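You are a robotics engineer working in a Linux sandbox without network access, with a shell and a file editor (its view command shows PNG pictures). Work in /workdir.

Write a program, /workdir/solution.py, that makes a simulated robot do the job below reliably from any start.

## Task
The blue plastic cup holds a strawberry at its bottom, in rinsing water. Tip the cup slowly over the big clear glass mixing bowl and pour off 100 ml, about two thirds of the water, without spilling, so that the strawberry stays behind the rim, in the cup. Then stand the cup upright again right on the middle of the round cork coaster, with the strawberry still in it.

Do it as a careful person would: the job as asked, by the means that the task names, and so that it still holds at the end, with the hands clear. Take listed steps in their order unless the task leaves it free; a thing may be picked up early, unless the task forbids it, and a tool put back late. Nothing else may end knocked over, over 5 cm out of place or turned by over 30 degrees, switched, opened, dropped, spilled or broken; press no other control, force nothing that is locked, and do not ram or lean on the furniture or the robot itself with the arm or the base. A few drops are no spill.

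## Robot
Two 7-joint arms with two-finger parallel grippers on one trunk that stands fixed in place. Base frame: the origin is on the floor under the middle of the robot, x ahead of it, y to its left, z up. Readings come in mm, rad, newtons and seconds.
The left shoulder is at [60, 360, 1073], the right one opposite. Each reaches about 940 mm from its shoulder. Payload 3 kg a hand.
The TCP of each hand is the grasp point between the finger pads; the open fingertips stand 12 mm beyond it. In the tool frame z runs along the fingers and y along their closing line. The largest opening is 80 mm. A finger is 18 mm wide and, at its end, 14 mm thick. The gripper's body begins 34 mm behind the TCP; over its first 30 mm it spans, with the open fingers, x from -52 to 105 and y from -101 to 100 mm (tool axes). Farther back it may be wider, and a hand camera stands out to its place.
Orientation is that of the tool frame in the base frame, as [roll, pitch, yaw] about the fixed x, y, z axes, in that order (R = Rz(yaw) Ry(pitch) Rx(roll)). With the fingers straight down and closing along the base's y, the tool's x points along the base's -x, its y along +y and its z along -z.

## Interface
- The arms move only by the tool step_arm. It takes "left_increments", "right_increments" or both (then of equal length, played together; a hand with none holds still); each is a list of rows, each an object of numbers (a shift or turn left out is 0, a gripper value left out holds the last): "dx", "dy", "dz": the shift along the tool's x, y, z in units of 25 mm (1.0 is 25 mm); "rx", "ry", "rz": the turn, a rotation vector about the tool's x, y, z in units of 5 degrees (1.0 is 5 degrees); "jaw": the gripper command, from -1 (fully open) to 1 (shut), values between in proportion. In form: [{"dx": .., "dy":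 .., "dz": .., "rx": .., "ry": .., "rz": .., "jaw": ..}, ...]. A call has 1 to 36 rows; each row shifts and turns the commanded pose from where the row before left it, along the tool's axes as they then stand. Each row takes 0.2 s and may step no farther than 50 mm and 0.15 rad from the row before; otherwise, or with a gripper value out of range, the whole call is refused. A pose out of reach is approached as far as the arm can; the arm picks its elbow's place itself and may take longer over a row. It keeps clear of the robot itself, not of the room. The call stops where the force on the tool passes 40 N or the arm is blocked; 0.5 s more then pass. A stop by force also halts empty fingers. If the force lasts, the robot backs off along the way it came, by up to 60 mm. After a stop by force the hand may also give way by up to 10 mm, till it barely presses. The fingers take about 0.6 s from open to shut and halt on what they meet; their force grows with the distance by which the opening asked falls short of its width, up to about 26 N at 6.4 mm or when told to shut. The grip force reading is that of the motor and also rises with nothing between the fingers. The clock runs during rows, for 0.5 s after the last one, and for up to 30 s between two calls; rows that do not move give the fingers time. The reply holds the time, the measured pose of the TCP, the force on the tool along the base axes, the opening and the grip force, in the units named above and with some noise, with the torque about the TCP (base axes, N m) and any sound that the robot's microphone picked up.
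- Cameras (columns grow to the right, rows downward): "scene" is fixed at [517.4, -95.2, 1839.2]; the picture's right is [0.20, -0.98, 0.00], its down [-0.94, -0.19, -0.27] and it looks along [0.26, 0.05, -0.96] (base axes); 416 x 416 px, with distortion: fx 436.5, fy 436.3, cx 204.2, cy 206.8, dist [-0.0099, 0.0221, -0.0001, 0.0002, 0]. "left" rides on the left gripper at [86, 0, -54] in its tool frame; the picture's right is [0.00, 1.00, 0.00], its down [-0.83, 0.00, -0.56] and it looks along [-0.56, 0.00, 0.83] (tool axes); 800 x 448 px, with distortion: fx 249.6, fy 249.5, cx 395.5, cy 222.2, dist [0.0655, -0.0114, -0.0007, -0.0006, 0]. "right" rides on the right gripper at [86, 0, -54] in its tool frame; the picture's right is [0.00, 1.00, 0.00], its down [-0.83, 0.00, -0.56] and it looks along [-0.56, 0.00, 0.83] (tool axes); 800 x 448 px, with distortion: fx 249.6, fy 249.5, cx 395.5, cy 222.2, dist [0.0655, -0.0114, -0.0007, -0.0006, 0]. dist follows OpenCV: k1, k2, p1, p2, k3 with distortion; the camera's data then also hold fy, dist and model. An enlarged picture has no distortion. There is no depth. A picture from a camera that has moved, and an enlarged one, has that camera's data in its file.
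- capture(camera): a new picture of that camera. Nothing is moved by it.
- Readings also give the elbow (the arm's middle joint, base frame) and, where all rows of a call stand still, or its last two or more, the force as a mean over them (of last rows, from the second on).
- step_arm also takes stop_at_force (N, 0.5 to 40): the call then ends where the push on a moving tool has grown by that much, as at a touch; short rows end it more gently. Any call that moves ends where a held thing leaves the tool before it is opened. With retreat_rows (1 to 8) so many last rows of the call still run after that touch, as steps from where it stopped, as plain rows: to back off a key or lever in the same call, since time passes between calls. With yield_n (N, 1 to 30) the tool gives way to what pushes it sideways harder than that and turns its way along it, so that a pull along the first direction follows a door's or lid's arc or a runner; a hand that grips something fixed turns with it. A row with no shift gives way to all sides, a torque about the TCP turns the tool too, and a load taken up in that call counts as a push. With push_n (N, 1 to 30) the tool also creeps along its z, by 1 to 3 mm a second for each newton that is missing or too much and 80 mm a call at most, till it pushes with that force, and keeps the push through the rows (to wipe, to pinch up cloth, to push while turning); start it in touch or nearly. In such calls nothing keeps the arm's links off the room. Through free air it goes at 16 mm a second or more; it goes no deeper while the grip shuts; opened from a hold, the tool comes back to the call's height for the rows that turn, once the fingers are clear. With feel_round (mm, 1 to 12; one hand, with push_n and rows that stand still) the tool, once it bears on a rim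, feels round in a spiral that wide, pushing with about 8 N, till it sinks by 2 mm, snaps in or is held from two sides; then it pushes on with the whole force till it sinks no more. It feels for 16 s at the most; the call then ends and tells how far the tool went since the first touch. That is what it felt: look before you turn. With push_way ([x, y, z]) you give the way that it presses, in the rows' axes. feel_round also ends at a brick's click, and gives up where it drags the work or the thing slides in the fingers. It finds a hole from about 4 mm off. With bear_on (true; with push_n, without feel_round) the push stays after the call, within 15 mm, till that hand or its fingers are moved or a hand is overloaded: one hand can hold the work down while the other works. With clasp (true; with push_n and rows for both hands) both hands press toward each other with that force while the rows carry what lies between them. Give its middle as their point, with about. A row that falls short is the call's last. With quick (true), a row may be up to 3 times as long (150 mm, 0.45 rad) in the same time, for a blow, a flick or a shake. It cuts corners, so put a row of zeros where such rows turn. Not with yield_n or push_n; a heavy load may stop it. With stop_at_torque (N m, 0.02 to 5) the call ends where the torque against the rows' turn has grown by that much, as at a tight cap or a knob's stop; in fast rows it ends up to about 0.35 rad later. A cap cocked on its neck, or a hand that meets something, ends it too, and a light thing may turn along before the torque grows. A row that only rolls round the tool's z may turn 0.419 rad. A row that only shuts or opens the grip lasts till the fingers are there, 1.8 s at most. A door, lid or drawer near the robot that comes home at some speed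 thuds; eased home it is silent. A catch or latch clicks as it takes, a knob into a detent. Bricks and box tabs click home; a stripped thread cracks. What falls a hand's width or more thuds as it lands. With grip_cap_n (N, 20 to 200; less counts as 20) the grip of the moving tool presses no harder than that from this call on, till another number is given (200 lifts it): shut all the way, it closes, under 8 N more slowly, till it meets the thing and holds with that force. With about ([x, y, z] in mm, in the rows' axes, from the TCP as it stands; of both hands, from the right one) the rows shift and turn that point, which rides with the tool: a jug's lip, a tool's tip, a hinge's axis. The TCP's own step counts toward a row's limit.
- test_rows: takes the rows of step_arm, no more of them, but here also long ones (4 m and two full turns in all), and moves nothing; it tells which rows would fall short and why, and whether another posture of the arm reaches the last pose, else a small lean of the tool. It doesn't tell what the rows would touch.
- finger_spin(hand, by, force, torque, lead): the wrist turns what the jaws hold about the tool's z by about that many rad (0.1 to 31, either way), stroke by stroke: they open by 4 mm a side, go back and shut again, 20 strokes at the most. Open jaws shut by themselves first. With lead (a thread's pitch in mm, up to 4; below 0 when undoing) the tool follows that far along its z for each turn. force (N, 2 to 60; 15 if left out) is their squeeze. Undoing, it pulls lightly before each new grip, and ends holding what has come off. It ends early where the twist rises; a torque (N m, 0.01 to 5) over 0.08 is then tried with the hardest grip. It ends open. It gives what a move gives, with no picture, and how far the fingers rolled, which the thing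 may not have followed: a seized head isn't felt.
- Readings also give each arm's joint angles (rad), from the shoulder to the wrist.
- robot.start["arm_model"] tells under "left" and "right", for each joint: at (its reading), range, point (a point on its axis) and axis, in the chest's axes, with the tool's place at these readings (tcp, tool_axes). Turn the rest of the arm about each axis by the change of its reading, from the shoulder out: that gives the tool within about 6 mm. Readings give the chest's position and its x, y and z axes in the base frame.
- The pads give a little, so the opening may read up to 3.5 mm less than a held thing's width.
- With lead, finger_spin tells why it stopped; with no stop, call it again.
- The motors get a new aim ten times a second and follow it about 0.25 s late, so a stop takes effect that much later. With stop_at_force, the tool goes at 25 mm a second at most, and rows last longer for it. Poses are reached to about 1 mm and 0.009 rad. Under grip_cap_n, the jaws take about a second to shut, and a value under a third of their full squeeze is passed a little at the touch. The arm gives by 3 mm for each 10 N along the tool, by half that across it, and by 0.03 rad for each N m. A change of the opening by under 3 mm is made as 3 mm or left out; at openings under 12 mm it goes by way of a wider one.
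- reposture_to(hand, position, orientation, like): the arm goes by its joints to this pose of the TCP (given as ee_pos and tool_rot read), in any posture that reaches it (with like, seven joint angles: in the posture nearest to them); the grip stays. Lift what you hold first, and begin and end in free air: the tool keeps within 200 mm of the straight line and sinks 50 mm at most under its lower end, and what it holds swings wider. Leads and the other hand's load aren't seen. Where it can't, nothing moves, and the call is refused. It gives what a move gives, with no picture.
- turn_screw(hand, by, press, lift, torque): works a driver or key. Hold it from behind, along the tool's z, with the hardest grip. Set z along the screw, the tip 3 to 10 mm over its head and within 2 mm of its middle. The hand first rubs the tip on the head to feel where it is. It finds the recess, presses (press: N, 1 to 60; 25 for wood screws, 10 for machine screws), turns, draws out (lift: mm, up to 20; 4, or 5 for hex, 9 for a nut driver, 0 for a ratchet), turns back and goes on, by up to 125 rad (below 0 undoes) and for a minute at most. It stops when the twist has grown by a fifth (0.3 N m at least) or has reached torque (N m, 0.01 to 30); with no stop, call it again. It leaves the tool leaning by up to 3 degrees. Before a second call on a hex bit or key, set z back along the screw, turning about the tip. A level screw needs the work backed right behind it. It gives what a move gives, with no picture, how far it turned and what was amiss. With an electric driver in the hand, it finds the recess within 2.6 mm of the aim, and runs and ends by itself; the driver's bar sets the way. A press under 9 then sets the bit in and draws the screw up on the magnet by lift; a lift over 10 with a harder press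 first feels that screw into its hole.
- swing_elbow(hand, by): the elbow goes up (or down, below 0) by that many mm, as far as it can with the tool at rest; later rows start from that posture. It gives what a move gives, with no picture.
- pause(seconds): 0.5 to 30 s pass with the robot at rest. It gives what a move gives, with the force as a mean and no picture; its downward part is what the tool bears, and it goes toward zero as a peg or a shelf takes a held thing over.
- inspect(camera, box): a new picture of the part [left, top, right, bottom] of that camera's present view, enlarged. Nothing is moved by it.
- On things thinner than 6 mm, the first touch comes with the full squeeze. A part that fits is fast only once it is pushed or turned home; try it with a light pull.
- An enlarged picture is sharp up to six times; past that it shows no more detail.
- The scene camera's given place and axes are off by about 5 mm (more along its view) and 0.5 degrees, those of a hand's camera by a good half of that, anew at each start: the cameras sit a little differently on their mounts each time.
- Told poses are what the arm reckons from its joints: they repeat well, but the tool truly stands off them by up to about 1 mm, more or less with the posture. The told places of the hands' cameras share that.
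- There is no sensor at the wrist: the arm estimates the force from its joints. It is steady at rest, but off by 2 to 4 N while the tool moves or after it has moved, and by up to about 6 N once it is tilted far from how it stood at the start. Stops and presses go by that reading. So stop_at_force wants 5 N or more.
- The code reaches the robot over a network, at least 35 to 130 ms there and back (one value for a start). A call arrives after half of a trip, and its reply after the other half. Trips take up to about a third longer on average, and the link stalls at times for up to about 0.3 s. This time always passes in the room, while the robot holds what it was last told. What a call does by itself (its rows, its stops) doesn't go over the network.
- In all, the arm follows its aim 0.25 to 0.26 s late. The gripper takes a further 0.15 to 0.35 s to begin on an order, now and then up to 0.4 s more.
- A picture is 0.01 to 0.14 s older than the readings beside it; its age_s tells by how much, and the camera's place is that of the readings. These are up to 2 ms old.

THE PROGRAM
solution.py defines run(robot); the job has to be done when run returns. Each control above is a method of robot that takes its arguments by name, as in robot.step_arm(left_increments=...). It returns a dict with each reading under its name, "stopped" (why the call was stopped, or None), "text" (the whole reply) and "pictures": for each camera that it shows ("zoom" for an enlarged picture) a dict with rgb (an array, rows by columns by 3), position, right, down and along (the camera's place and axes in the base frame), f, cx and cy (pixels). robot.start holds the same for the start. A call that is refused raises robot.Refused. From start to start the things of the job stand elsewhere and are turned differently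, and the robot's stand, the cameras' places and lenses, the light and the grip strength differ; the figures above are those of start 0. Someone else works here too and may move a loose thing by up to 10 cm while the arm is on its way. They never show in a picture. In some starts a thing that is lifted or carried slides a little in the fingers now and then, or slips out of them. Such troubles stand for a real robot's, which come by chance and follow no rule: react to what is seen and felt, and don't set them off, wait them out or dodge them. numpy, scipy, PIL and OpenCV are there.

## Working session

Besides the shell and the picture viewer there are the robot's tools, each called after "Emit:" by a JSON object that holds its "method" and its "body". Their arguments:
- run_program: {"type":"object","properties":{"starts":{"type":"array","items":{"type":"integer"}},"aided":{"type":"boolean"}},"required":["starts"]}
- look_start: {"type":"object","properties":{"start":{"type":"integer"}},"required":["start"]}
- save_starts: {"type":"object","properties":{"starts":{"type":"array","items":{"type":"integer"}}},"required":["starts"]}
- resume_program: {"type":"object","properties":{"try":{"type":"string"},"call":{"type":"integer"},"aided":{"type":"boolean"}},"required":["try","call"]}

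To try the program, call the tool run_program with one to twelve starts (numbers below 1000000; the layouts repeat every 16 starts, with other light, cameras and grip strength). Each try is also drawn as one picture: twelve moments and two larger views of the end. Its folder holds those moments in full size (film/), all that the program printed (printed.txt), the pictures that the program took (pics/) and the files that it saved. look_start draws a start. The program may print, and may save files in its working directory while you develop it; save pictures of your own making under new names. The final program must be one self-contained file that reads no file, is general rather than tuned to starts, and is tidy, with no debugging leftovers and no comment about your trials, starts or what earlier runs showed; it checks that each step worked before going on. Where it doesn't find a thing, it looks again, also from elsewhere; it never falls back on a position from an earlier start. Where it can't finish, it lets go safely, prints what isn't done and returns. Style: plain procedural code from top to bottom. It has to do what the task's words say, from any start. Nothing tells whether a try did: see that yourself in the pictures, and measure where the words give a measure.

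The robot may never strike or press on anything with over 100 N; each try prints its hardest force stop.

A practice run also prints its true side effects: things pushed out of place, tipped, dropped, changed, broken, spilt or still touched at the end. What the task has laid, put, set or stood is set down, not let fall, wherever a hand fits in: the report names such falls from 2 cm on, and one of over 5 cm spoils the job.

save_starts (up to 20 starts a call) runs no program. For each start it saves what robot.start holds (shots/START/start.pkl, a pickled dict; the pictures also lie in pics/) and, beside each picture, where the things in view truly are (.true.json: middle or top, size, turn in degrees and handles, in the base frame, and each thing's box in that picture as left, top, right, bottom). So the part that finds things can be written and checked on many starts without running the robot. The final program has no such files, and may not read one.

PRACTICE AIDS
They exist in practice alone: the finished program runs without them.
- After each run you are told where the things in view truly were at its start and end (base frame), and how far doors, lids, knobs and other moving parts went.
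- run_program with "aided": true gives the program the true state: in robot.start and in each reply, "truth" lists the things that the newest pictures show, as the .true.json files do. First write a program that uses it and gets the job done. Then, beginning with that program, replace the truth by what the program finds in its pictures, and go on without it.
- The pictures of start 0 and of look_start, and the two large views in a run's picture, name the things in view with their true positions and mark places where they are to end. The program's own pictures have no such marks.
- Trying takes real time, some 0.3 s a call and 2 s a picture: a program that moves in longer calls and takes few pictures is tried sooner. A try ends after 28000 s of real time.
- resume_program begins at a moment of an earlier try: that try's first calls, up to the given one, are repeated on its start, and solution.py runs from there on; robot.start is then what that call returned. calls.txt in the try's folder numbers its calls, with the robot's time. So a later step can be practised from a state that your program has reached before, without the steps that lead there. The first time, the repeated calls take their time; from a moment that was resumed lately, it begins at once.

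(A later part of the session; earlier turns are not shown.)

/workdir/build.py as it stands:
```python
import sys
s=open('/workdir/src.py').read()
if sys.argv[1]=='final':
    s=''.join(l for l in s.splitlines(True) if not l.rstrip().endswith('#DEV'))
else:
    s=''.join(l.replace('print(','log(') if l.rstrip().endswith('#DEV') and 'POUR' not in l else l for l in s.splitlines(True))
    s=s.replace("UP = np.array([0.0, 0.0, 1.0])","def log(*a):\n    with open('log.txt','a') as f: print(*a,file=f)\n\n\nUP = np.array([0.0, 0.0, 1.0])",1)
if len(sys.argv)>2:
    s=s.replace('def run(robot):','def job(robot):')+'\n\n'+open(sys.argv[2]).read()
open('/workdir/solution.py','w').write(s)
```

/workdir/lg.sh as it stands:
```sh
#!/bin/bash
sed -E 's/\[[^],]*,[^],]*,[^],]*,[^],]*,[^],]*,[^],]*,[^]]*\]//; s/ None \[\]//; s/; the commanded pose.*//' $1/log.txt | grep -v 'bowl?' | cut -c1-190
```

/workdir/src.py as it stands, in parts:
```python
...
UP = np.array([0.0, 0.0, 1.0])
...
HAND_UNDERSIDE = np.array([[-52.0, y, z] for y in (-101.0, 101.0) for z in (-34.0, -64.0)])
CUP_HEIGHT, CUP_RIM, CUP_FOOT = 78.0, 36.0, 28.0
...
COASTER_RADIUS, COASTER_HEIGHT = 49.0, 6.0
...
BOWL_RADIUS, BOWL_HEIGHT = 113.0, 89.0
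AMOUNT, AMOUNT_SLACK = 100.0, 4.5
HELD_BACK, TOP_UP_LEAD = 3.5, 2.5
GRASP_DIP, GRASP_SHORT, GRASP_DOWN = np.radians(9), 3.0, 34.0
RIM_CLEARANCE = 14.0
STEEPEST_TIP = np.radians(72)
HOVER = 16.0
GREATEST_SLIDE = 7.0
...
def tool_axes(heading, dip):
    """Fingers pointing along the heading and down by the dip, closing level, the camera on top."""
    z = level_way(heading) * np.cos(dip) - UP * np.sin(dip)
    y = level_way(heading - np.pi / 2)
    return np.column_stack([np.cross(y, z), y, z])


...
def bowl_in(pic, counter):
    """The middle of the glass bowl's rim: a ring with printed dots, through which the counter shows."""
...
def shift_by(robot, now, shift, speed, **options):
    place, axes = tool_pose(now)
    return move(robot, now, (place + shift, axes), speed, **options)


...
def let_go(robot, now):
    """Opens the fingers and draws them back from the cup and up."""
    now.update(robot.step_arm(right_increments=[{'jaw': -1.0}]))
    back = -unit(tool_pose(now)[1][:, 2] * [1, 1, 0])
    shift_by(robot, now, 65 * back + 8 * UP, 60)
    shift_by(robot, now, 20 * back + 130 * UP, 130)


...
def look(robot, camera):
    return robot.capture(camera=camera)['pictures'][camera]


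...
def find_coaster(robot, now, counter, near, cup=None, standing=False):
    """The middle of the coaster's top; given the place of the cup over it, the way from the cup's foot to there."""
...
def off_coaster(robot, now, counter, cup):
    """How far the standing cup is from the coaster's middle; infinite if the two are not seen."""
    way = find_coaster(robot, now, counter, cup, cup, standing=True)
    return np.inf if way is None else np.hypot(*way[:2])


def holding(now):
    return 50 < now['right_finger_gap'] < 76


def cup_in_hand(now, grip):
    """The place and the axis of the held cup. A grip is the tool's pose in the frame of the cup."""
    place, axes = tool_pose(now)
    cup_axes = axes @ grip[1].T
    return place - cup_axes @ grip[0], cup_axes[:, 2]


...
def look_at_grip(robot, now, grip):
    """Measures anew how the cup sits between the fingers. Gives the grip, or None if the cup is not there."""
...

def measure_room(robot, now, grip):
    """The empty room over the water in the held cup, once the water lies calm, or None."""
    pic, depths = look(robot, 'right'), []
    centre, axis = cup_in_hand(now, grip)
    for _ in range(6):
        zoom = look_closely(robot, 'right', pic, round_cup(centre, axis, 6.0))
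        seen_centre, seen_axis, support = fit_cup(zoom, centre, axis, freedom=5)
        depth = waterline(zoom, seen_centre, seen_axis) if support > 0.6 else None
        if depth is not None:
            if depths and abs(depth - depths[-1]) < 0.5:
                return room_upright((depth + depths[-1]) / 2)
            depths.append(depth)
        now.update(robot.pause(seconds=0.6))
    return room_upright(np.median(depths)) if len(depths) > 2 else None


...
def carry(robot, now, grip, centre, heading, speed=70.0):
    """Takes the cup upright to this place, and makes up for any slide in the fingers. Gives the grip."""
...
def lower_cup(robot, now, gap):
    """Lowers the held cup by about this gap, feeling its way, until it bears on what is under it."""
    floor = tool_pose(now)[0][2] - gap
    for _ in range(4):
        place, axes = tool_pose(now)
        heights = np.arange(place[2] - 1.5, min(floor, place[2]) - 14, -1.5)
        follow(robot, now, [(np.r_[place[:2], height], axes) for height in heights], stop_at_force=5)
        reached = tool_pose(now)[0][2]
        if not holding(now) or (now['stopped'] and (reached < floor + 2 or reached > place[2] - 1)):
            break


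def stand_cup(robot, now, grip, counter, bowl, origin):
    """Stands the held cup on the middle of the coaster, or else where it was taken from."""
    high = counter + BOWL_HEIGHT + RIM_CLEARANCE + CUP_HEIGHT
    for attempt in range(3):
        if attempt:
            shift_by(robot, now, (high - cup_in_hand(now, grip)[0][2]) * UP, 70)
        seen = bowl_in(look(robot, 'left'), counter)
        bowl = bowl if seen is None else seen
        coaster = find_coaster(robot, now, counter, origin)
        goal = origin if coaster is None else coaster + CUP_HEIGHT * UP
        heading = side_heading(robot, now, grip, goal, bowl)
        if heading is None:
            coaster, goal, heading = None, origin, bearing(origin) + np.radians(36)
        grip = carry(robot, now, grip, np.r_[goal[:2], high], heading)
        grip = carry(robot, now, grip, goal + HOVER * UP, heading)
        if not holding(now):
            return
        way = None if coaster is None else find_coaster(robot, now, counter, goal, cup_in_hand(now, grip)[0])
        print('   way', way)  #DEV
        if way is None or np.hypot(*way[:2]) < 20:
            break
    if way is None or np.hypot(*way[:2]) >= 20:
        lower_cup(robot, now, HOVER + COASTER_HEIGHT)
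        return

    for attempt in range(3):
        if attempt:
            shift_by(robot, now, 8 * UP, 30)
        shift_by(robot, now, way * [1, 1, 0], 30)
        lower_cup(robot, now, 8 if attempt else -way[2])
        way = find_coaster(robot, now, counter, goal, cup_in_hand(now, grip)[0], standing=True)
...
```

View /workdir/runs/032_start4212/film.png

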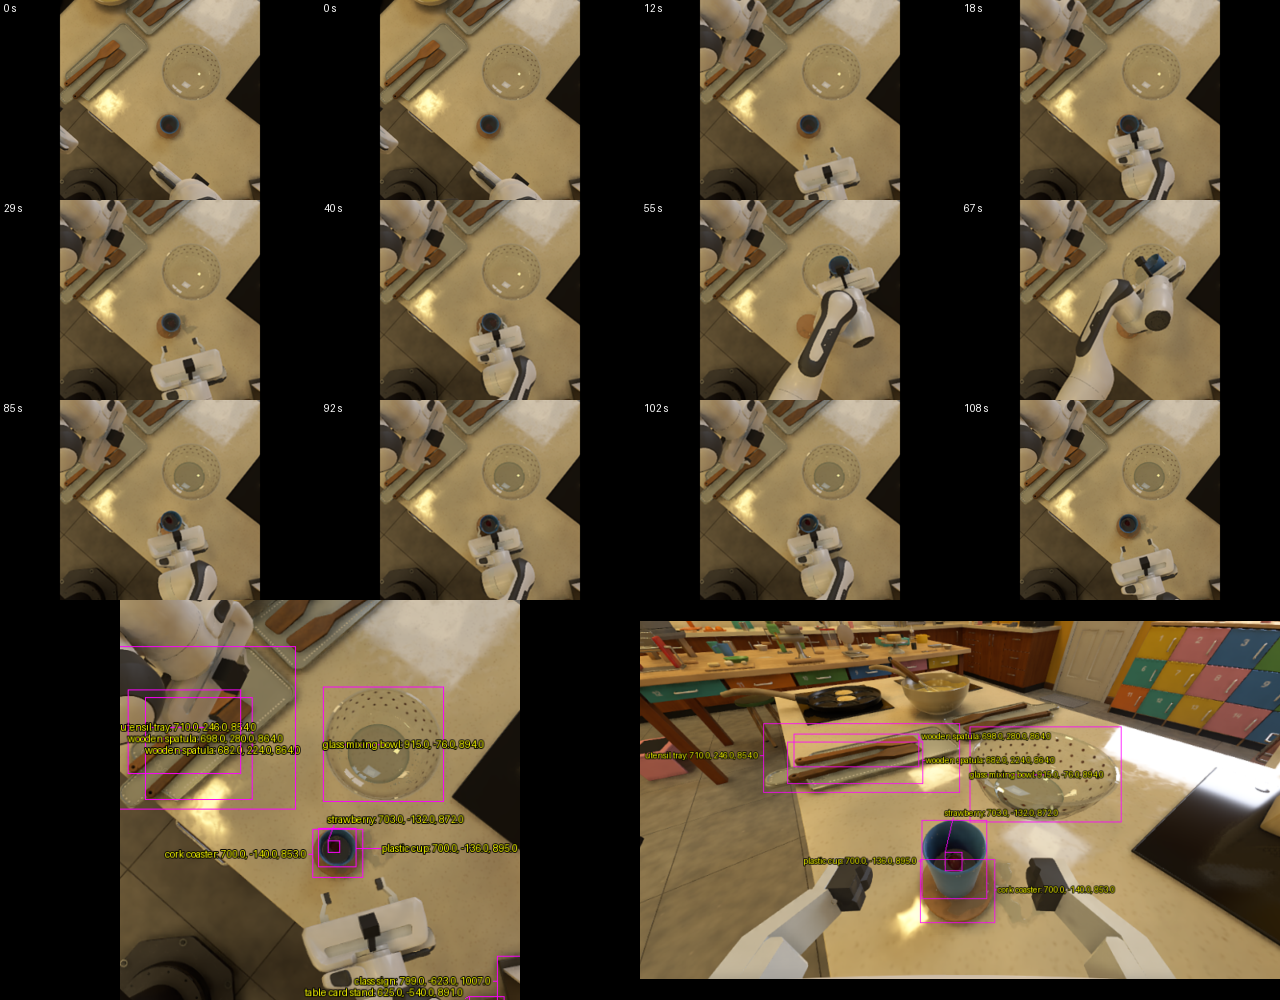

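View /workdir/runs/032_start4209/film.png

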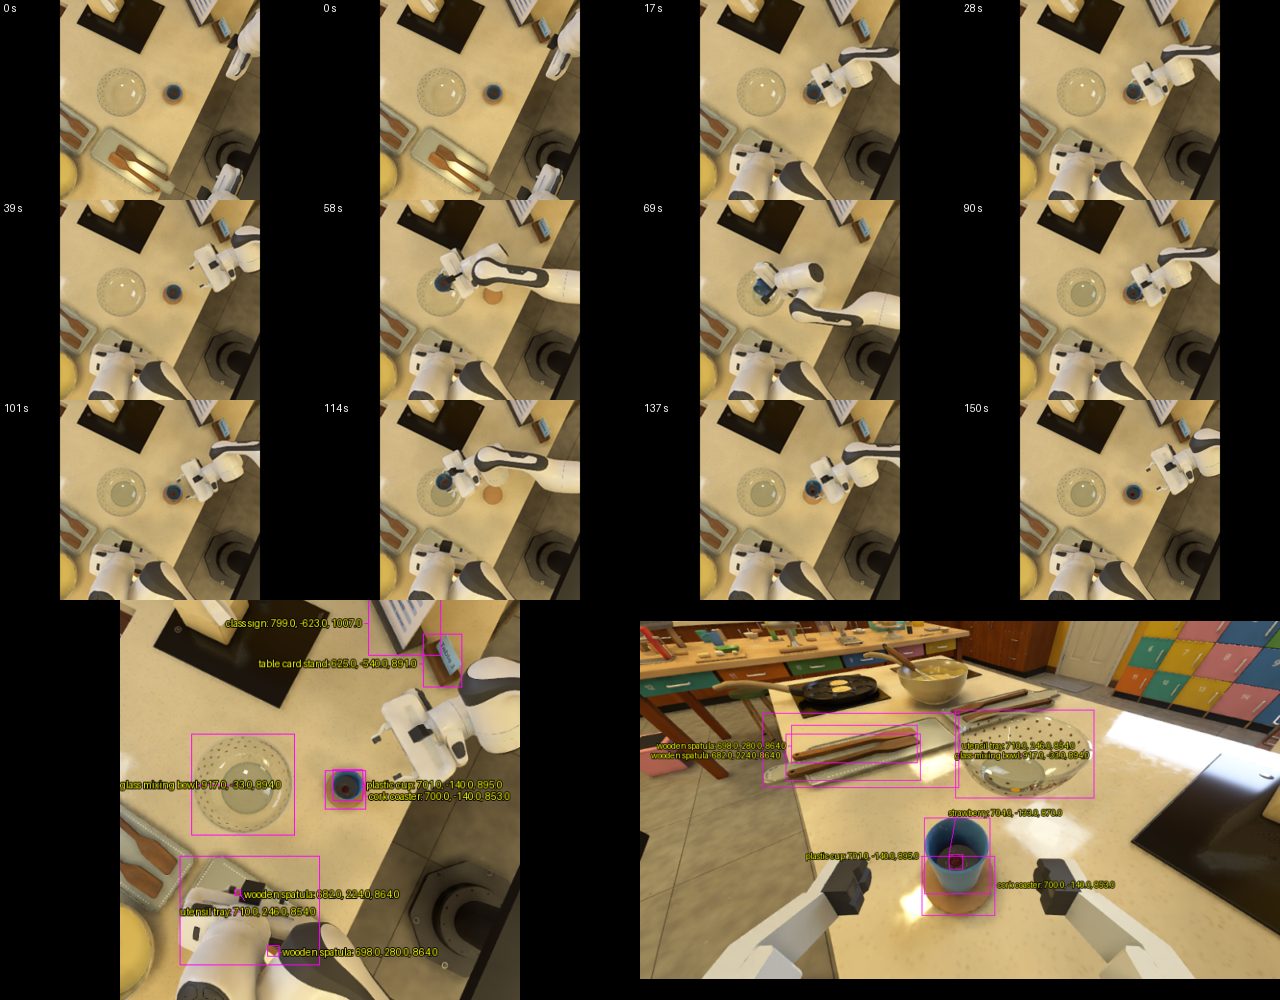

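```bash
cd /workdir && cut -c1-170 runs/032_start4212/calls.txt | grep -v 'capture\|inspect\|test_rows'; echo; cut -c1-170 runs/032_start4209/calls.txt | grep -v 'capture\|inspect\|test_rows'
```

```text
4 4.4 s step_arm
11 12.0 s step_arm
13 14.1 s step_arm
16 15.8 s step_arm
18 18.1 s step_arm
20 20.0 s step_arm
21 22.3 s step_arm
22 23.5 s pause
23 25.1 s step_arm
24 27.0 s step_arm
25 28.9 s step_arm
32 32.1 s step_arm
34 34.1 s step_arm
37 35.9 s step_arm
39 38.2 s step_arm
41 40.2 s step_arm
42 42.9 s step_arm
44 44.4 s step_arm
48 48.7 s step_arm
54 51.2 s pause
56 52.7 s step_arm
57 55.3 s step_arm
60 60.5 s step_arm
63 65.0 s step_arm
66 66.8 s step_arm
67 68.6 s step_arm
70 70.8 s pause
71 76.0 s step_arm
72 77.7 s pause
76 79.6 s pause
83 84.9 s step_arm
85 86.9 s step_arm
89 88.9 s step_arm
90 91.6 s step_arm
91 92.7 s pause
92 94.0 s step_arm
93 95.3 s pause
96 97.0 s step_arm
97 98.3 s step_arm
98 100.6 s step_arm
99 101.7 s pause
102 103.4 s step_arm
103 105.2 s step_arm
104 107.1 s step_arm

4 4.3 s step_arm
11 11.4 s step_arm
13 13.3 s step_arm
16 14.6 s step_arm
18 16.7 s step_arm
20 18.4 s step_arm
21 21.3 s step_arm
23 22.6 s step_arm
30 24.8 s step_arm
32 26.7 s step_arm
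36 28.3 s step_arm
37 30.7 s step_arm
38 31.7 s pause
41 33.4 s step_arm
42 35.1 s step_arm
43 36.9 s step_arm
50 39.0 s step_arm
52 40.9 s step_arm
55 42.3 s step_arm
57 44.4 s step_arm
59 46.1 s step_arm
60 48.5 s step_arm
64 52.7 s step_arm
70 54.6 s pause
72 55.9 s step_arm
73 58.2 s step_arm
76 63.2 s step_arm
79 67.0 s step_arm
82 69.2 s step_arm
85 71.1 s pause
86 76.2 s step_arm
87 77.8 s pause
91 79.3 s pause
100 84.1 s step_arm
102 86.2 s step_arm
106 88.0 s step_arm
107 89.9 s step_arm
108 91.0 s pause
111 92.6 s step_arm
112 94.3 s step_arm
113 96.2 s step_arm
120 98.2 s step_arm
122 100.1 s step_arm
125 101.4 s step_arm
127 103.5 s step_arm
129 105.2 s step_arm
130 107.6 s step_arm
134 111.9 s step_arm
138 113.5 s step_arm
139 118.7 s step_arm
142 121.0 s step_arm
145 122.5 s step_arm
148 124.5 s pause
149 129.5 s step_arm
150 131.1 s pause
154 132.6 s pause
161 137.0 s step_arm
163 138.9 s step_arm
167 140.6 s step_arm
168 142.6 s step_arm
169 143.7 s pause
172 145.3 s step_arm
173 147.1 s step_arm
174 149.0 s step_arm
```

```bash
cd /workdir && cat > h_set.py <<'EOF'
def run(robot):
    now = dict(robot.start)
    print(now['right_ee_pos'], now['right_finger_gap'], now['right_contact_force'])
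    grip = np.array([-GRASP_SHORT, 0.0, -GRASP_DOWN]), tool_axes(0.0, GRASP_DIP)
    grip = look_at_grip(robot, now, grip)
    def truth():
        r = robot.capture(camera='left')
        print('   TRUTH', [(t['name'], t.get('middle')) for t in r['truth'] if 'cup' in t['name'] or 'coaster' in t['name']] if isinstance(r['truth'], list) else r['truth'])
    truth()
    counter = 853.0
    goal = np.array([700.0, -140.0, 937.0])
    way = find_coaster(robot, now, counter, goal, cup_in_hand(now, grip)[0])
    print('way', way)
    for attempt in range(3):
        if attempt:
            shift_by(robot, now, 8 * UP, 30)
        shift_by(robot, now, way * [1, 1, 0], 30)
        lower_cup(robot, now, 8 if attempt else -way[2])
        look_at_grip(robot, now, grip)
        truth()
        way = find_coaster(robot, now, counter, goal, cup_in_hand(now, grip)[0], standing=True)
        print('   way down', way)
        if way is None or not 2.5 < np.hypot(*way[:2]) < 20 or not holding(now):
            break
    now.update(robot.step_arm(right_increments=[{'jaw': -1.0}]))
    truth()
    let_go(robot, now)
    truth()
    print(off_coaster(robot, now, counter, goal))
EOF
python3 build.py dev h_set.py
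```

```text
(no output)
```

Emit:
{"method": "resume_program", "body": {"try": "032_start4212", "call": 85, "aided": true}}

```text
start 4212: the program ran to its end; ended at 111 s after 29 calls; force stops 0; side effects: none; picture: runs/033_start4212/film.png
truly, at the start (base frame, mm): plastic cup middle [700.0, -140.0, 895.0], turned 180.0 degrees; glass mixing bowl middle [915.0, -76.0, 894.0], turned -116.0 degrees; cork coaster middle [700.0, -140.0, 853.0], turned 180.0 degrees; table card stand middle [625.0, -540.0, 891.0], turned 140.0 degrees
truly, at the end (base frame, mm): plastic cup middle [700.0, -136.0, 895.0], turned 168.0 degrees; glass mixing bowl middle [915.0, -76.0, 894.0], turned -116.0 degrees; strawberry middle [704.0, -132.0, 872.0], turned -164.0 degrees; cork coaster middle [700.0, -140.0, 853.0], turned 180.0 degrees; wooden spatula middle [682.0, 224.0, 864.0], turned -4.0 degrees; utensil tray middle [710.0, 246.0, 854.0], turned -6.0 degrees; wooden spatula middle [698.0, 280.0, 864.0], turned -8.0 degrees; table card stand middle [625.0, -540.0, 891.0], turned 140.0 degrees; class sign middle [799.0, -623.0, 1007.0], turned 140.0 degrees
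truly, parts that move: top mould drawer slides from 0 (shut) to 240 (open) mm: 0 at the start, 0 to 0 on the way, 0 at the end
[699.0, -147.4, 906.3] 59.1 [3.1, 0.2, -4.4]
   TRUTH [('plastic cup', None), ('cork coaster', None)]
way [ -1.82278882   2.53279332 -17.10230663]
   TRUTH [('plastic cup', None), ('cork coaster', None)]
   way down [0.62204149 5.05512809 0.        ]
   TRUTH [('plastic cup', None), ('cork coaster', None)]
   way down [0.20724432 0.17243179 0.        ]
   TRUTH [('plastic cup', None), ('cork coaster', None)]
   TRUTH [('plastic cup', None), ('cork coaster', None)]
4.512838579594879
```

```bash
cd /workdir && ./lg.sh runs/033_start4212; python3 -c "
import json,glob
f=sorted(glob.glob('shots/0/**/*.true.json',recursive=True))[0]; print(open(f).read()[:600])"
```

```text
   grip [ -5.1  -3.3 -46.6] [ 0.9 -0.4 -0.1] 0.84 lean 0.6
   coaster left [ 698.  -135.5  859. ] [ 698.8 -141.   859.1] 0.69
   cup over it [ 700.6 -143.6  954.1] 0.86
  t 89.3 right [ 696.5 -143.9  905.7] [-0.7  1.  -0.6]  59.1 [2.6, -0.5, -3.5]
  t 93.2 right [ 697.  -143.8  894.2] [ 0.5  0.1 18.5]  59.1 [2.5, 1.1, -0.1] stopped in row 10 (right hand): the force on the tool changed by as much as was asked
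  t 95.7 right [ 696.5 -143.9  894.4] [-0.5 -0.1 19.7]  59.1 [1.9, 1.4, -0.4] stopped in row 4 (right hand): the force on the tool changed by as much as was asked
   grip [ -4.5  -2.7 -46.3] [ 0.9 -0.3 -0.1] 0.83 lean 0.5
   coaster left [ 698.  -135.5  859. ] [ 698.7 -140.5  859.7] 0.68
   cup over it [ 698.4 -141.   942.1] 0.88
  t 98.0 right [ 696.3 -144.6  901.6] [-0.2 -0.7 -0.8]  59.1 [2.4, 1.6, -5.0]
  t 99.3 right [ 697.  -139.3  901.1] [ 0.1  0.2 -0.5]  59.1 [3.8, 0.2, -4.4]
  t 102.5 right [ 697.2 -138.9  894.6] [ 0.2  0.4 14.5]  59.1 [3.1, 0.1, -1.5] stopped in row 7 (right hand): the force on the tool changed by as much as was asked
   grip [ -4.5  -2.9 -46.6] [ 0.9 -0.3 -0.1] 0.89 lean 0.3
   coaster left [ 699.5 -134.   859. ] [ 698.8 -140.2  859.9] 0.66
   cup over it [ 698.9 -135.8  942.3] 0.88
  t 107.8 right [ 659.8 -192.5  902.9] [-0.2 -0.3  0.3]  80.1 [3.5, 1.7, -3.3]
  t 109.7 right [ 648.2 -209.4 1032.4] [-0.1 -0.5 -0.5]  80.1 [4.8, 1.2, -2.7]
   coaster left [ 698. -137.  859.] [ 698.8 -141.1  858.9] 0.71
   cup over it [ 698.7 -136.9  936.6] 0.99
{"time_s": 0.0, "things": [{"name": "plastic cup", "centre": [700.0, -90.0, 895.0], "size": [72.0, 72.0, 78.0], "yaw": 180.0, "tilt": 0, "foot_top_z": [856.0, 934.0], "box": [192, 174, 265, 234]}, {"name": "glass mixing bowl", "centre": [907.0, -19.0, 894.0], "size": [228.0, 222.0, 89.0], "yaw": -86.0, "tilt": 0, "foot_top_z": [850.0, 939.0], "box": [232, 249, 362, 343]}, {"name": "wooden spatula", "centre": [682.0, 274.0, 864.0], "size": [288.0, 46.0, 11.0], "yaw": -4.0, "tilt": 0, "foot_top_z": [859.0, 870.0], "box": [435, 82, 495, 248]}, {"name": "wooden spatula", "centre": [698.0, 330.0, 8
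```

```bash
cd /workdir && cp src.py src_v3.py && python3 - <<'EOF'
s = open('src.py').read()
def rep(a, b):
    global s
    assert s.count(a) == 1, (s.count(a), a)
    s = s.replace(a, b)

rep('HELD_BACK, TOP_UP_LEAD = 3.5, 2.5', 'HELD_BACK, TOP_UP_LEAD = 5.0, 2.5')

rep('''def measure_room(robot, now, grip):''', '''def overhang(grip):
    """How far the hand reaches down below the foot of the upright cup."""
    return max(0.0, -CUP_HEIGHT - np.min(grip[0][2] + HAND_UNDERSIDE @ grip[1][2]))


def carrying_height(grip, counter):
    """The height of the upright cup at which it and the hand clear the bowl."""
    return counter + BOWL_HEIGHT + RIM_CLEARANCE + overhang(grip) + CUP_HEIGHT


def measure_room(robot, now, grip):''')

rep('''    """Lowers the held cup by about this gap, feeling its way, until it bears on what is under it."""
''', '''    """Lowers the held cup by about this gap, feeling its way, and tells whether it has come to stand.

    It has not if it has slid up in the fingers so far that the hand meets the counter first.
    """
''')
rep('''(reached < floor + 2 or reached > place[2] - 1)):
            break
''', '''(reached < floor + 2 or reached > place[2] - 1)):
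            break
    return reached < floor + 3
''')

rep('''    high = counter + BOWL_HEIGHT + RIM_CLEARANCE + CUP_HEIGHT
    for attempt in range(3):
        if attempt:
            shift_by(robot, now, (high''', '''    for attempt in range(3):
        high = carrying_height(grip, counter)
        if attempt:
            shift_by(robot, now, (high''')
rep('goal + HOVER * UP, heading)', 'goal + (HOVER + overhang(grip)) * UP, heading)')
rep('lower_cup(robot, now, HOVER + COASTER_HEIGHT)', 'lower_cup(robot, now, HOVER + overhang(grip) + COASTER_HEIGHT)')
rep('''        lower_cup(robot, now, 8 if attempt else -way[2])
        way = find_coaster(robot, now, counter, goal, cup_in_hand(now, grip)[0], standing=True)
        print('   way down', way)  #DEV''', '''        standing = lower_cup(robot, now, (8 if attempt else 0) - way[2])
        way = find_coaster(robot, now, counter, goal, cup_in_hand(now, grip)[0], standing)
        print('   way down', way, standing)  #DEV''')
rep('''            high = counter + BOWL_HEIGHT + RIM_CLEARANCE + CUP_HEIGHT
            grip = carry(robot, now, fresh_grip, np.r_[cup[:2], high], heading, 50)''',
'''            grip = carry(robot, now, fresh_grip, np.r_[cup[:2], carrying_height(fresh_grip, counter)], heading, 50)''')
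rep('HOVER = 16.0', 'HOVER = 13.0')
open('src.py', 'w').write(s)
EOF
cat > h_set.py <<'EOF'
def run(robot):
    now = dict(robot.start)
    grip = np.array([-GRASP_SHORT, 0.0, -GRASP_DOWN - 10]), tool_axes(0.0, GRASP_DIP)
    grip = look_at_grip(robot, now, grip)
    print('overhang', overhang(grip))
    counter = 853.0
    bowl = bowl_in(look(robot, 'left'), counter)
    origin = np.array([700.0, -140.0, 937.0])
    stand_cup(robot, now, grip, counter, bowl, origin)
    let_go(robot, now)
    print(off_coaster(robot, now, counter, origin))
EOF
python3 build.py dev h_set.py; grep -n 'def stand_cup' -A42 src.py
```

```text
775:def stand_cup(robot, now, grip, counter, bowl, origin):
776-    """Stands the held cup on the middle of the coaster, or else where it was taken from."""
777-    for attempt in range(3):
778-        high = carrying_height(grip, counter)
779-        if attempt:
780-            shift_by(robot, now, (high - cup_in_hand(now, grip)[0][2]) * UP, 70)
781-        seen = bowl_in(look(robot, 'left'), counter)
782-        bowl = bowl if seen is None else seen
783-        coaster = find_coaster(robot, now, counter, origin)
784-        goal = origin if coaster is None else coaster + CUP_HEIGHT * UP
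785-        heading = side_heading(robot, now, grip, goal, bowl)
786-        if heading is None:
787-            coaster, goal, heading = None, origin, bearing(origin) + np.radians(36)
788-        grip = carry(robot, now, grip, np.r_[goal[:2], high], heading)
789-        grip = carry(robot, now, grip, goal + (HOVER + overhang(grip)) * UP, heading)
790-        if not holding(now):
791-            return
792-        way = None if coaster is None else find_coaster(robot, now, counter, goal, cup_in_hand(now, grip)[0])
793-        print('   way', way)  #DEV
794-        if way is None or np.hypot(*way[:2]) < 20:
795-            break
796-    if way is None or np.hypot(*way[:2]) >= 20:
797-        lower_cup(robot, now, HOVER + overhang(grip) + COASTER_HEIGHT)
798-        return
799-
800-    for attempt in range(3):
801-        if attempt:
802-            shift_by(robot, now, 8 * UP, 30)
803-        shift_by(robot, now, way * [1, 1, 0], 30)
804-        standing = lower_cup(robot, now, (8 if attempt else 0) - way[2])
805-        way = find_coaster(robot, now, counter, goal, cup_in_hand(now, grip)[0], standing)
806-        print('   way down', way, standing)  #DEV
807-        if way is None or not 2.5 < np.hypot(*way[:2]) < 20 or not holding(now):
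808-            break
809-
810-
811-def run(robot):
812-    now = dict(robot.start)
813-
814-    # Find the cup, and have the left hand's camera watch it and the bowl.
815-    cup = find_cup(robot, ['scene', 'left', 'right'])
816-    for side in (100.0, -250.0):
817-        if cup is None:
```

Emit:
{"method": "resume_program", "body": {"try": "032_start4212", "call": 76}}

```text
start 4212: the program ran to its end; ended at 104 s after 24 calls; force stops 0; side effects: none; picture: runs/034_start4212/film.png
truly, at the start (base frame, mm): plastic cup middle [700.0, -140.0, 895.0], turned 180.0 degrees; glass mixing bowl middle [915.0, -76.0, 894.0], turned -116.0 degrees; cork coaster middle [700.0, -140.0, 853.0], turned 180.0 degrees; table card stand middle [625.0, -540.0, 891.0], turned 140.0 degrees
truly, at the end (base frame, mm): plastic cup middle [699.0, -141.0, 895.0], turned 167.0 degrees; glass mixing bowl middle [915.0, -76.0, 894.0], turned -116.0 degrees; strawberry middle [706.0, -137.0, 873.0], turned -160.0 degrees; cork coaster middle [700.0, -140.0, 853.0], turned 180.0 degrees; wooden spatula middle [682.0, 224.0, 864.0], turned -4.0 degrees; utensil tray middle [710.0, 246.0, 854.0], turned -6.0 degrees; wooden spatula middle [698.0, 280.0, 864.0], turned -8.0 degrees; table card stand middle [625.0, -540.0, 891.0], turned 140.0 degrees; class sign middle [799.0, -623.0, 1007.0], turned 140.0 degrees
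truly, parts that move: top mould drawer slides from 0 (shut) to 240 (open) mm: 0 at the start, 0 to 0 on the way, 0 at the end
overhang 16.063657804586285
1.1347111827612326
```

```bash
cd /workdir && ./lg.sh runs/034_start4212; sed -i 's/^HOVER = 13.0/HOVER = 15.0/' src.py && python3 build.py final && cp solution.py final_v4.py && awk 'length > 120 {print FILENAME": "FNR}' solution.py; grep -n 'DEV\|log.txt\|open(' solution.py
```

```text
   grip [ -4.5  -2.7 -46.4] [ 0.9 -0.1 -0.1] 0.89 lean 1.6
   coaster left [ 698. -137.  859.] [ 699.2 -141.6  858.3] 0.96
  t 85.3 right [ 698.6 -145.2 1003.1] [-0.3  1.  -0.6]  59.1 [3.6, 0.7, -2.9]
   grip [ -4.6  -2.9 -46.4] [ 0.8 -0.3 -0.1] 0.99 lean 0.2
  t 87.4 right [ 699.1 -146.3  920.1] [0.1 0.  0.4]  59.1 [2.2, 0.7, -3.4]
   grip [ -4.5  -3.1 -46. ] [ 0.8 -0.3 -0.1] 0.95 lean 0.3
   coaster left [ 698.  -135.5  859. ] [ 699.1 -141.5  858.6] 0.74
   cup over it [ 701.  -143.   967.2] 0.88
   way [ -1.8320066    1.95101792 -30.19815714]
  t 89.5 right [ 697.3 -144.1  919.2] [ 0.   0.2 -0.9]  59.1 [2.2, -0.6, -3.5]
  t 95.3 right [ 696.1 -144.4  894.6] [-1.2 -0.3 18.9]  59.1 [2.7, 1.7, -2.8] stopped in row 19 (right hand): the force on the tool changed by as much as was asked
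  t 97.8 right [ 696.2 -144.2  894.5] [ 0.1  0.2 19.4]  59.1 [3.1, 2.2, -1.2] stopped in row 3 (right hand): the force on the tool changed by as much as was asked
   coaster left [ 699.5 -134.   859. ] [ 699.2 -140.5  859.7] 0.68
   cup over it [ 698.6 -141.2  942. ] 0.88
   way down [ 0.53549699 -0.06956858 -5.04755712] False
  t 101.5 right [ 659.  -198.1  901.7] [ 0.3 -0.6 -1. ]  80.1 [2.0, 1.4, -2.8]
  t 103.4 right [ 648.1 -214.1 1032.4] [0.6 0.4 0.7]  80.1 [2.5, 0.9, -4.1]
   coaster left [ 698.  -135.5  859. ] [ 699.2 -141.3  858.8] 0.71
   cup over it [ 698.4 -142.   936.8] 0.99
```

Emit:
{"method": "run_program", "body": {"starts": [5301,5302,5303,5304,5305,5306,5307,5308,5309,5310,5311,5312]}}

```text
start 5301: the program ran to its end; ended at 69 s after 75 calls; force stops 0; side effects: none; picture: runs/035_start5301/film.png
truly, at the start (base frame, mm): plastic cup middle [700.0, -190.0, 895.0], turned 180.0 degrees; glass mixing bowl middle [907.0, -124.0, 894.0], turned 70.0 degrees; table card stand middle [625.0, -590.0, 891.0], turned 140.0 degrees; wooden spatula middle [682.0, 174.0, 864.0], turned -4.0 degrees
truly, at the end (base frame, mm): plastic cup middle [699.0, -191.0, 895.0], turned 179.0 degrees; glass mixing bowl middle [907.0, -124.0, 894.0], turned 70.0 degrees; strawberry middle [704.0, -182.0, 870.0], turned -107.0 degrees; cork coaster middle [700.0, -190.0, 853.0], turned 180.0 degrees; wooden spatula middle [682.0, 174.0, 864.0], turned -4.0 degrees; utensil tray middle [710.0, 197.0, 854.0], turned -6.0 degrees; wooden spatula middle [698.0, 230.0, 864.0], turned -8.0 degrees; table card stand middle [625.0, -590.0, 891.0], turned 140.0 degrees
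truly, parts that move: top mould drawer slides from 0 (shut) to 240 (open) mm: 0 at the start, 0 to 0 on the way, 0 at the end
Poured 100 ml.

start 5302: the program ran to its end; ended at 147 s after 177 calls; force stops 0; side effects: none; picture: runs/035_start5302/film.png
truly, at the start (base frame, mm): plastic cup middle [700.0, -140.0, 895.0], turned 180.0 degrees; glass mixing bowl middle [919.0, -59.0, 894.0], turned 104.0 degrees; table card stand middle [625.0, -540.0, 891.0], turned 140.0 degrees; wooden spatula middle [682.0, 224.0, 864.0], turned -4.0 degrees; wooden spatula middle [698.0, 280.0, 864.0], turned -8.0 degrees; utensil tray middle [710.0, 247.0, 854.0], turned -6.0 degrees
truly, at the end (base frame, mm): plastic cup middle [697.0, -142.0, 895.0], turned 167.0 degrees; glass mixing bowl middle [919.0, -59.0, 894.0], turned 104.0 degrees; cork coaster middle [698.0, -141.0, 853.0], turned 179.0 degrees; wooden spatula middle [682.0, 224.0, 864.0], turned -4.0 degrees; utensil tray middle [710.0, 247.0, 854.0], turned -6.0 degrees; wooden spatula middle [698.0, 280.0, 864.0], turned -8.0 degrees; table card stand middle [625.0, -540.0, 891.0], turned 140.0 degrees; class sign middle [799.0, -622.0, 1007.0], turned 141.0 degrees
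truly, parts that move: top mould drawer slides from 0 (shut) to 240 (open) mm: 0 at the start, 0 to 0 on the way, 0 at the end; middle hob power key slides from 0 (shut) to 2 (open) mm: -0 at the start, -0 to -0 on the way, -0 at the end
The cup slipped out of the fingers; water may have been spilt.
Poured 97 ml.

start 5303: the program ran to its end; ended at 74 s after 76 calls; force stops 0; side effects: none; picture: runs/035_start5303/film.png
truly, at the start (base frame, mm): plastic cup middle [700.0, -140.0, 895.0], turned 180.0 degrees; glass mixing bowl middle [891.0, -55.0, 894.0], turned 83.0 degrees; wooden spatula middle [682.0, 224.0, 864.0], turned -4.0 degrees; cork coaster middle [700.0, -140.0, 853.0], turned 180.0 degrees; wooden spatula middle [698.0, 280.0, 864.0], turned -8.0 degrees; utensil tray middle [710.0, 246.0, 854.0], turned -6.0 degrees; table card stand middle [625.0, -540.0, 891.0], turned 140.0 degrees
truly, at the end (base frame, mm): plastic cup middle [700.0, -141.0, 895.0], turned 180.0 degrees; glass mixing bowl middle [891.0, -55.0, 894.0], turned 83.0 degrees; strawberry middle [702.0, -136.0, 870.0], turned -154.0 degrees; cork coaster middle [700.0, -140.0, 853.0], turned 180.0 degrees; wooden spatula middle [682.0, 224.0, 864.0], turned -4.0 degrees; utensil tray middle [710.0, 246.0, 854.0], turned -6.0 degrees; wooden spatula middle [698.0, 280.0, 864.0], turned -8.0 degrees; table card stand middle [625.0, -540.0, 891.0], turned 140.0 degrees; class sign middle [799.0, -623.0, 1007.0], turned 140.0 degrees
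truly, parts that move: top mould drawer slides from 0 (shut) to 240 (open) mm: 0 at the start, 0 to 0 on the way, 0 at the end
Poured 101 ml.

start 5304: the program ran to its end; ended at 68 s after 75 calls; force stops 0; side effects: none; picture: runs/035_start5304/film.png
truly, at the start (base frame, mm): plastic cup middle [700.0, -90.0, 895.0], turned 180.0 degrees; glass mixing bowl middle [911.0, -17.0, 894.0], turned -6.0 degrees; cork coaster middle [700.0, -90.0, 853.0], turned 180.0 degrees; wooden spatula middle [682.0, 274.0, 864.0], turned -4.0 degrees; table card stand middle [625.0, -490.0, 891.0], turned 140.0 degrees; wooden spatula middle [698.0, 330.0, 864.0], turned -8.0 degrees; utensil tray middle [710.0, 296.0, 854.0], turned -6.0 degrees
truly, at the end (base frame, mm): plastic cup middle [700.0, -91.0, 895.0], turned 180.0 degrees; glass mixing bowl middle [911.0, -17.0, 894.0], turned -6.0 degrees; strawberry middle [700.0, -82.0, 870.0], turned 114.0 degrees; cork coaster middle [700.0, -90.0, 853.0], turned 180.0 degrees; wooden spatula middle [682.0, 274.0, 864.0], turned -4.0 degrees; utensil tray middle [710.0, 296.0, 854.0], turned -6.0 degrees; wooden spatula middle [698.0, 330.0, 864.0], turned -8.0 degrees; table card stand middle [625.0, -490.0, 891.0], turned 140.0 degrees; class sign middle [799.0, -573.0, 1007.0], turned 140.0 degrees
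truly, parts that move: top mould drawer slides from 0 (shut) to 240 (open) mm: 0 at the start, 0 to 0 on the way, 0 at the end
Poured 102 ml.

start 5305: the program ran to its end; ended at 77 s after 78 calls; force stops 0; side effects: none; picture: runs/035_start5305/film.png
truly, at the start (base frame, mm): plastic cup middle [700.0, -90.0, 895.0], turned 180.0 degrees; glass mixing bowl middle [917.0, -13.0, 894.0], turned 93.0 degrees; wooden spatula middle [682.0, 274.0, 864.0], turned -4.0 degrees; wooden spatula middle [698.0, 330.0, 864.0], turned -8.0 degrees; utensil tray middle [710.0, 296.0, 854.0], turned -6.0 degrees
truly, at the end (base frame, mm): plastic cup middle [701.0, -89.0, 895.0], turned 172.0 degrees; glass mixing bowl middle [917.0, -13.0, 894.0], turned 93.0 degrees; strawberry middle [704.0, -83.0, 870.0], turned 148.0 degrees; cork coaster middle [700.0, -90.0, 853.0], turned 180.0 degrees; wooden spatula middle [682.0, 274.0, 864.0], turned -4.0 degrees; utensil tray middle [710.0, 296.0, 854.0], turned -6.0 degrees; wooden spatula middle [698.0, 330.0, 864.0], turned -8.0 degrees; table card stand middle [625.0, -490.0, 891.0], turned 140.0 degrees; class sign middle [799.0, -573.0, 1007.0], turned 140.0 degrees
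truly, parts that move: top mould drawer slides from 0 (shut) to 240 (open) mm: 0 at the start, 0 to 0 on the way, 0 at the end
Poured 101 ml.

start 5306: the program ran to its end; ended at 74 s after 76 calls; force stops 0; side effects: none; picture: runs/035_start5306/film.png
truly, at the start (base frame, mm): plastic cup middle [700.0, -140.0, 895.0], turned 180.0 degrees; glass mixing bowl middle [910.0, -34.0, 894.0], turned -8.0 degrees; wooden spatula middle [682.0, 224.0, 864.0], turned -4.0 degrees; wooden spatula middle [698.0, 280.0, 864.0], turned -8.0 degrees; utensil tray middle [710.0, 246.0, 854.0], turned -6.0 degrees; table card stand middle [625.0, -540.0, 891.0], turned 140.0 degrees; cork coaster middle [700.0, -140.0, 853.0], turned 180.0 degrees
truly, at the end (base frame, mm): plastic cup middle [700.0, -141.0, 895.0], turned 175.0 degrees; glass mixing bowl middle [910.0, -34.0, 894.0], turned -8.0 degrees; cork coaster middle [700.0, -140.0, 853.0], turned 180.0 degrees; wooden spatula middle [682.0, 224.0, 864.0], turned -4.0 degrees; utensil tray middle [710.0, 246.0, 854.0], turned -6.0 degrees; wooden spatula middle [698.0, 280.0, 864.0], turned -8.0 degrees; table card stand middle [625.0, -540.0, 891.0], turned 140.0 degrees; class sign middle [799.0, -623.0, 1007.0], turned 140.0 degrees
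truly, parts that move: top mould drawer slides from 0 (shut) to 240 (open) mm: 0 at the start, 0 to 0 on the way, 0 at the end
Poured 98 ml.

start 5307: the program ran to its end; ended at 92 s after 97 calls; force stops 0; side effects: spilled 17 ml or g; something was spilt; picture: runs/035_start5307/film.png
truly, at the start (base frame, mm): plastic cup middle [700.0, -90.0, 895.0], turned 180.0 degrees; glass mixing bowl middle [904.0, 7.0, 894.0], turned -1.0 degrees; table card stand middle [625.0, -490.0, 891.0], turned 140.0 degrees; wooden spatula middle [682.0, 274.0, 864.0], turned -4.0 degrees; class sign middle [799.0, -572.0, 1007.0], turned 141.0 degrees; wooden spatula middle [698.0, 330.0, 864.0], turned -8.0 degrees; utensil tray middle [710.0, 297.0, 854.0], turned -6.0 degrees
truly, at the end (base frame, mm): plastic cup middle [699.0, -89.0, 895.0], turned 170.0 degrees; glass mixing bowl middle [904.0, 7.0, 894.0], turned -1.0 degrees; strawberry middle [696.0, -79.0, 872.0], turned 146.0 degrees; cork coaster middle [699.0, -89.0, 853.0], turned -179.0 degrees; wooden spatula middle [682.0, 274.0, 864.0], turned -4.0 degrees; utensil tray middle [710.0, 297.0, 854.0], turned -6.0 degrees; wooden spatula middle [698.0, 330.0, 864.0], turned -8.0 degrees; table card stand middle [625.0, -490.0, 891.0], turned 140.0 degrees; class sign middle [799.0, -572.0, 1007.0], turned 141.0 degrees
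truly, parts that move: top mould drawer slides from 0 (shut) to 240 (open) mm: 0 at the start, 0 to 0 on the way, 0 at the end
The cup slipped out of the fingers; water may have been spilt.
Poured 101 ml.

start 5308: the program ran to its end; ended at 74 s after 76 calls; force stops 0; side effects: none; picture: runs/035_start5308/film.png
truly, at the start (base frame, mm): plastic cup middle [700.0, -190.0, 895.0], turned 180.0 degrees; glass mixing bowl middle [920.0, -100.0, 894.0], turned -61.0 degrees; wooden spatula middle [682.0, 174.0, 864.0], turned -4.0 degrees; cork coaster middle [700.0, -190.0, 853.0], turned 180.0 degrees; wooden spatula middle [698.0, 230.0, 864.0], turned -8.0 degrees; utensil tray middle [710.0, 197.0, 854.0], turned -6.0 degrees
truly, at the end (base frame, mm): plastic cup middle [699.0, -191.0, 895.0], turned -180.0 degrees; glass mixing bowl middle [920.0, -100.0, 894.0], turned -61.0 degrees; strawberry middle [709.0, -188.0, 870.0], turned -144.0 degrees; cork coaster middle [700.0, -190.0, 853.0], turned 180.0 degrees; wooden spatula middle [682.0, 174.0, 864.0], turned -4.0 degrees; utensil tray middle [710.0, 197.0, 854.0], turned -6.0 degrees; wooden spatula middle [698.0, 230.0, 864.0], turned -8.0 degrees; table card stand middle [625.0, -590.0, 891.0], turned 140.0 degrees; class sign middle [799.0, -672.0, 1007.0], turned 141.0 degrees
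truly, parts that move: top mould drawer slides from 0 (shut) to 240 (open) mm: 0 at the start, 0 to 0 on the way, 0 at the end
Poured 98 ml.

start 5309: the program ran to its end; ended at 67 s after 75 calls; force stops 0; side effects: none; picture: runs/035_start5309/film.png
truly, at the start (base frame, mm): plastic cup middle [700.0, -140.0, 895.0], turned 180.0 degrees; glass mixing bowl middle [887.0, -39.0, 894.0], turned 88.0 degrees; cork coaster middle [700.0, -140.0, 853.0], turned 180.0 degrees; table card stand middle [625.0, -540.0, 891.0], turned 140.0 degrees
truly, at the end (base frame, mm): plastic cup middle [699.0, -141.0, 895.0], turned 170.0 degrees; glass mixing bowl middle [887.0, -39.0, 894.0], turned 88.0 degrees; strawberry middle [695.0, -142.0, 870.0], turned 159.0 degrees; cork coaster middle [700.0, -140.0, 853.0], turned -180.0 degrees; wooden spatula middle [682.0, 224.0, 864.0], turned -4.0 degrees; utensil tray middle [710.0, 247.0, 854.0], turned -6.0 degrees; wooden spatula middle [698.0, 280.0, 864.0], turned -8.0 degrees; table card stand middle [625.0, -540.0, 891.0], turned 140.0 degrees; class sign middle [799.0, -622.0, 1007.0], turned 141.0 degrees
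truly, parts that move: top mould drawer slides from 0 (shut) to 240 (open) mm: 0 at the start, 0 to 0 on the way, 0 at the end
Poured 100 ml.

start 5310: the program ran to its end; ended at 68 s after 75 calls; force stops 0; side effects: none; picture: runs/035_start5310/film.png
truly, at the start (base frame, mm): plastic cup middle [700.0, -140.0, 895.0], turned 180.0 degrees; glass mixing bowl middle [903.0, -62.0, 894.0], turned -13.0 degrees; wooden spatula middle [682.0, 224.0, 864.0], turned -4.0 degrees; wooden spatula middle [698.0, 280.0, 864.0], turned -8.0 degrees; utensil tray middle [710.0, 247.0, 854.0], turned -6.0 degrees; cork coaster middle [700.0, -140.0, 853.0], turned 180.0 degrees; table card stand middle [625.0, -540.0, 891.0], turned 140.0 degrees
truly, at the end (base frame, mm): plastic cup middle [700.0, -141.0, 895.0], turned -180.0 degrees; glass mixing bowl middle [903.0, -62.0, 894.0], turned -13.0 degrees; strawberry middle [704.0, -132.0, 870.0], turned 62.0 degrees; cork coaster middle [700.0, -140.0, 853.0], turned 180.0 degrees; wooden spatula middle [682.0, 224.0, 864.0], turned -4.0 degrees; utensil tray middle [710.0, 247.0, 854.0], turned -6.0 degrees; wooden spatula middle [698.0, 280.0, 864.0], turned -8.0 degrees; table card stand middle [625.0, -540.0, 891.0], turned 140.0 degrees; class sign middle [799.0, -622.0, 1007.0], turned 141.0 degrees
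Poured 101 ml.

start 5311: the program ran to its end; ended at 70 s after 76 calls; force stops 0; side effects: none; picture: runs/035_start5311/film.png
truly, at the start (base frame, mm): plastic cup middle [700.0, -190.0, 895.0], turned 180.0 degrees; glass mixing bowl middle [919.0, -101.0, 894.0], turned -12.0 degrees; wooden spatula middle [682.0, 174.0, 864.0], turned -4.0 degrees; wooden spatula middle [698.0, 230.0, 864.0], turned -8.0 degrees; utensil tray middle [710.0, 197.0, 854.0], turned -6.0 degrees; cork coaster middle [700.0, -190.0, 853.0], turned 180.0 degrees; table card stand middle [625.0, -590.0, 891.0], turned 140.0 degrees
truly, at the end (base frame, mm): plastic cup middle [700.0, -191.0, 895.0], turned -180.0 degrees; glass mixing bowl middle [919.0, -101.0, 894.0], turned -12.0 degrees; strawberry middle [703.0, -188.0, 870.0], turned 177.0 degrees; cork coaster middle [700.0, -190.0, 853.0], turned -180.0 degrees; wooden spatula middle [682.0, 174.0, 864.0], turned -4.0 degrees; utensil tray middle [710.0, 197.0, 854.0], turned -6.0 degrees; wooden spatula middle [698.0, 230.0, 864.0], turned -8.0 degrees; table card stand middle [625.0, -590.0, 891.0], turned 140.0 degrees
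truly, parts that move: top mould drawer slides from 0 (shut) to 240 (open) mm: 0 at the start, 0 to 0 on the way, 0 at the end; middle hob power key slides from 0 (shut) to 2 (open) mm: -0 at the start, -0 to -0 on the way, -0 at the end
Poured 101 ml.

start 5312: the program ran to its end; ended at 70 s after 76 calls; force stops 0; side effects: none; picture: runs/035_start5312/film.png
truly, at the start (base frame, mm): plastic cup middle [700.0, -90.0, 895.0], turned 180.0 degrees; glass mixing bowl middle [907.0, -19.0, 894.0], turned -86.0 degrees; table card stand middle [625.0, -490.0, 891.0], turned 140.0 degrees
truly, at the end (base frame, mm): plastic cup middle [699.0, -91.0, 895.0], turned -180.0 degrees; glass mixing bowl middle [907.0, -19.0, 894.0], turned -86.0 degrees; strawberry middle [701.0, -85.0, 870.0], turned -158.0 degrees; cork coaster middle [700.0, -90.0, 853.0], turned 180.0 degrees; wooden spatula middle [682.0, 274.0, 864.0], turned -4.0 degrees; utensil tray middle [710.0, 297.0, 854.0], turned -6.0 degrees; wooden spatula middle [698.0, 330.0, 864.0], turned -8.0 degrees; table card stand middle [625.0, -490.0, 891.0], turned 140.0 degrees; class sign middle [799.0, -572.0, 1007.0], turned 141.0 degrees
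truly, parts that move: top mould drawer slides from 0 (shut) to 240 (open) mm: 0 at the start, 0 to 0 on the way, 0 at the end
Poured 100 ml.
```

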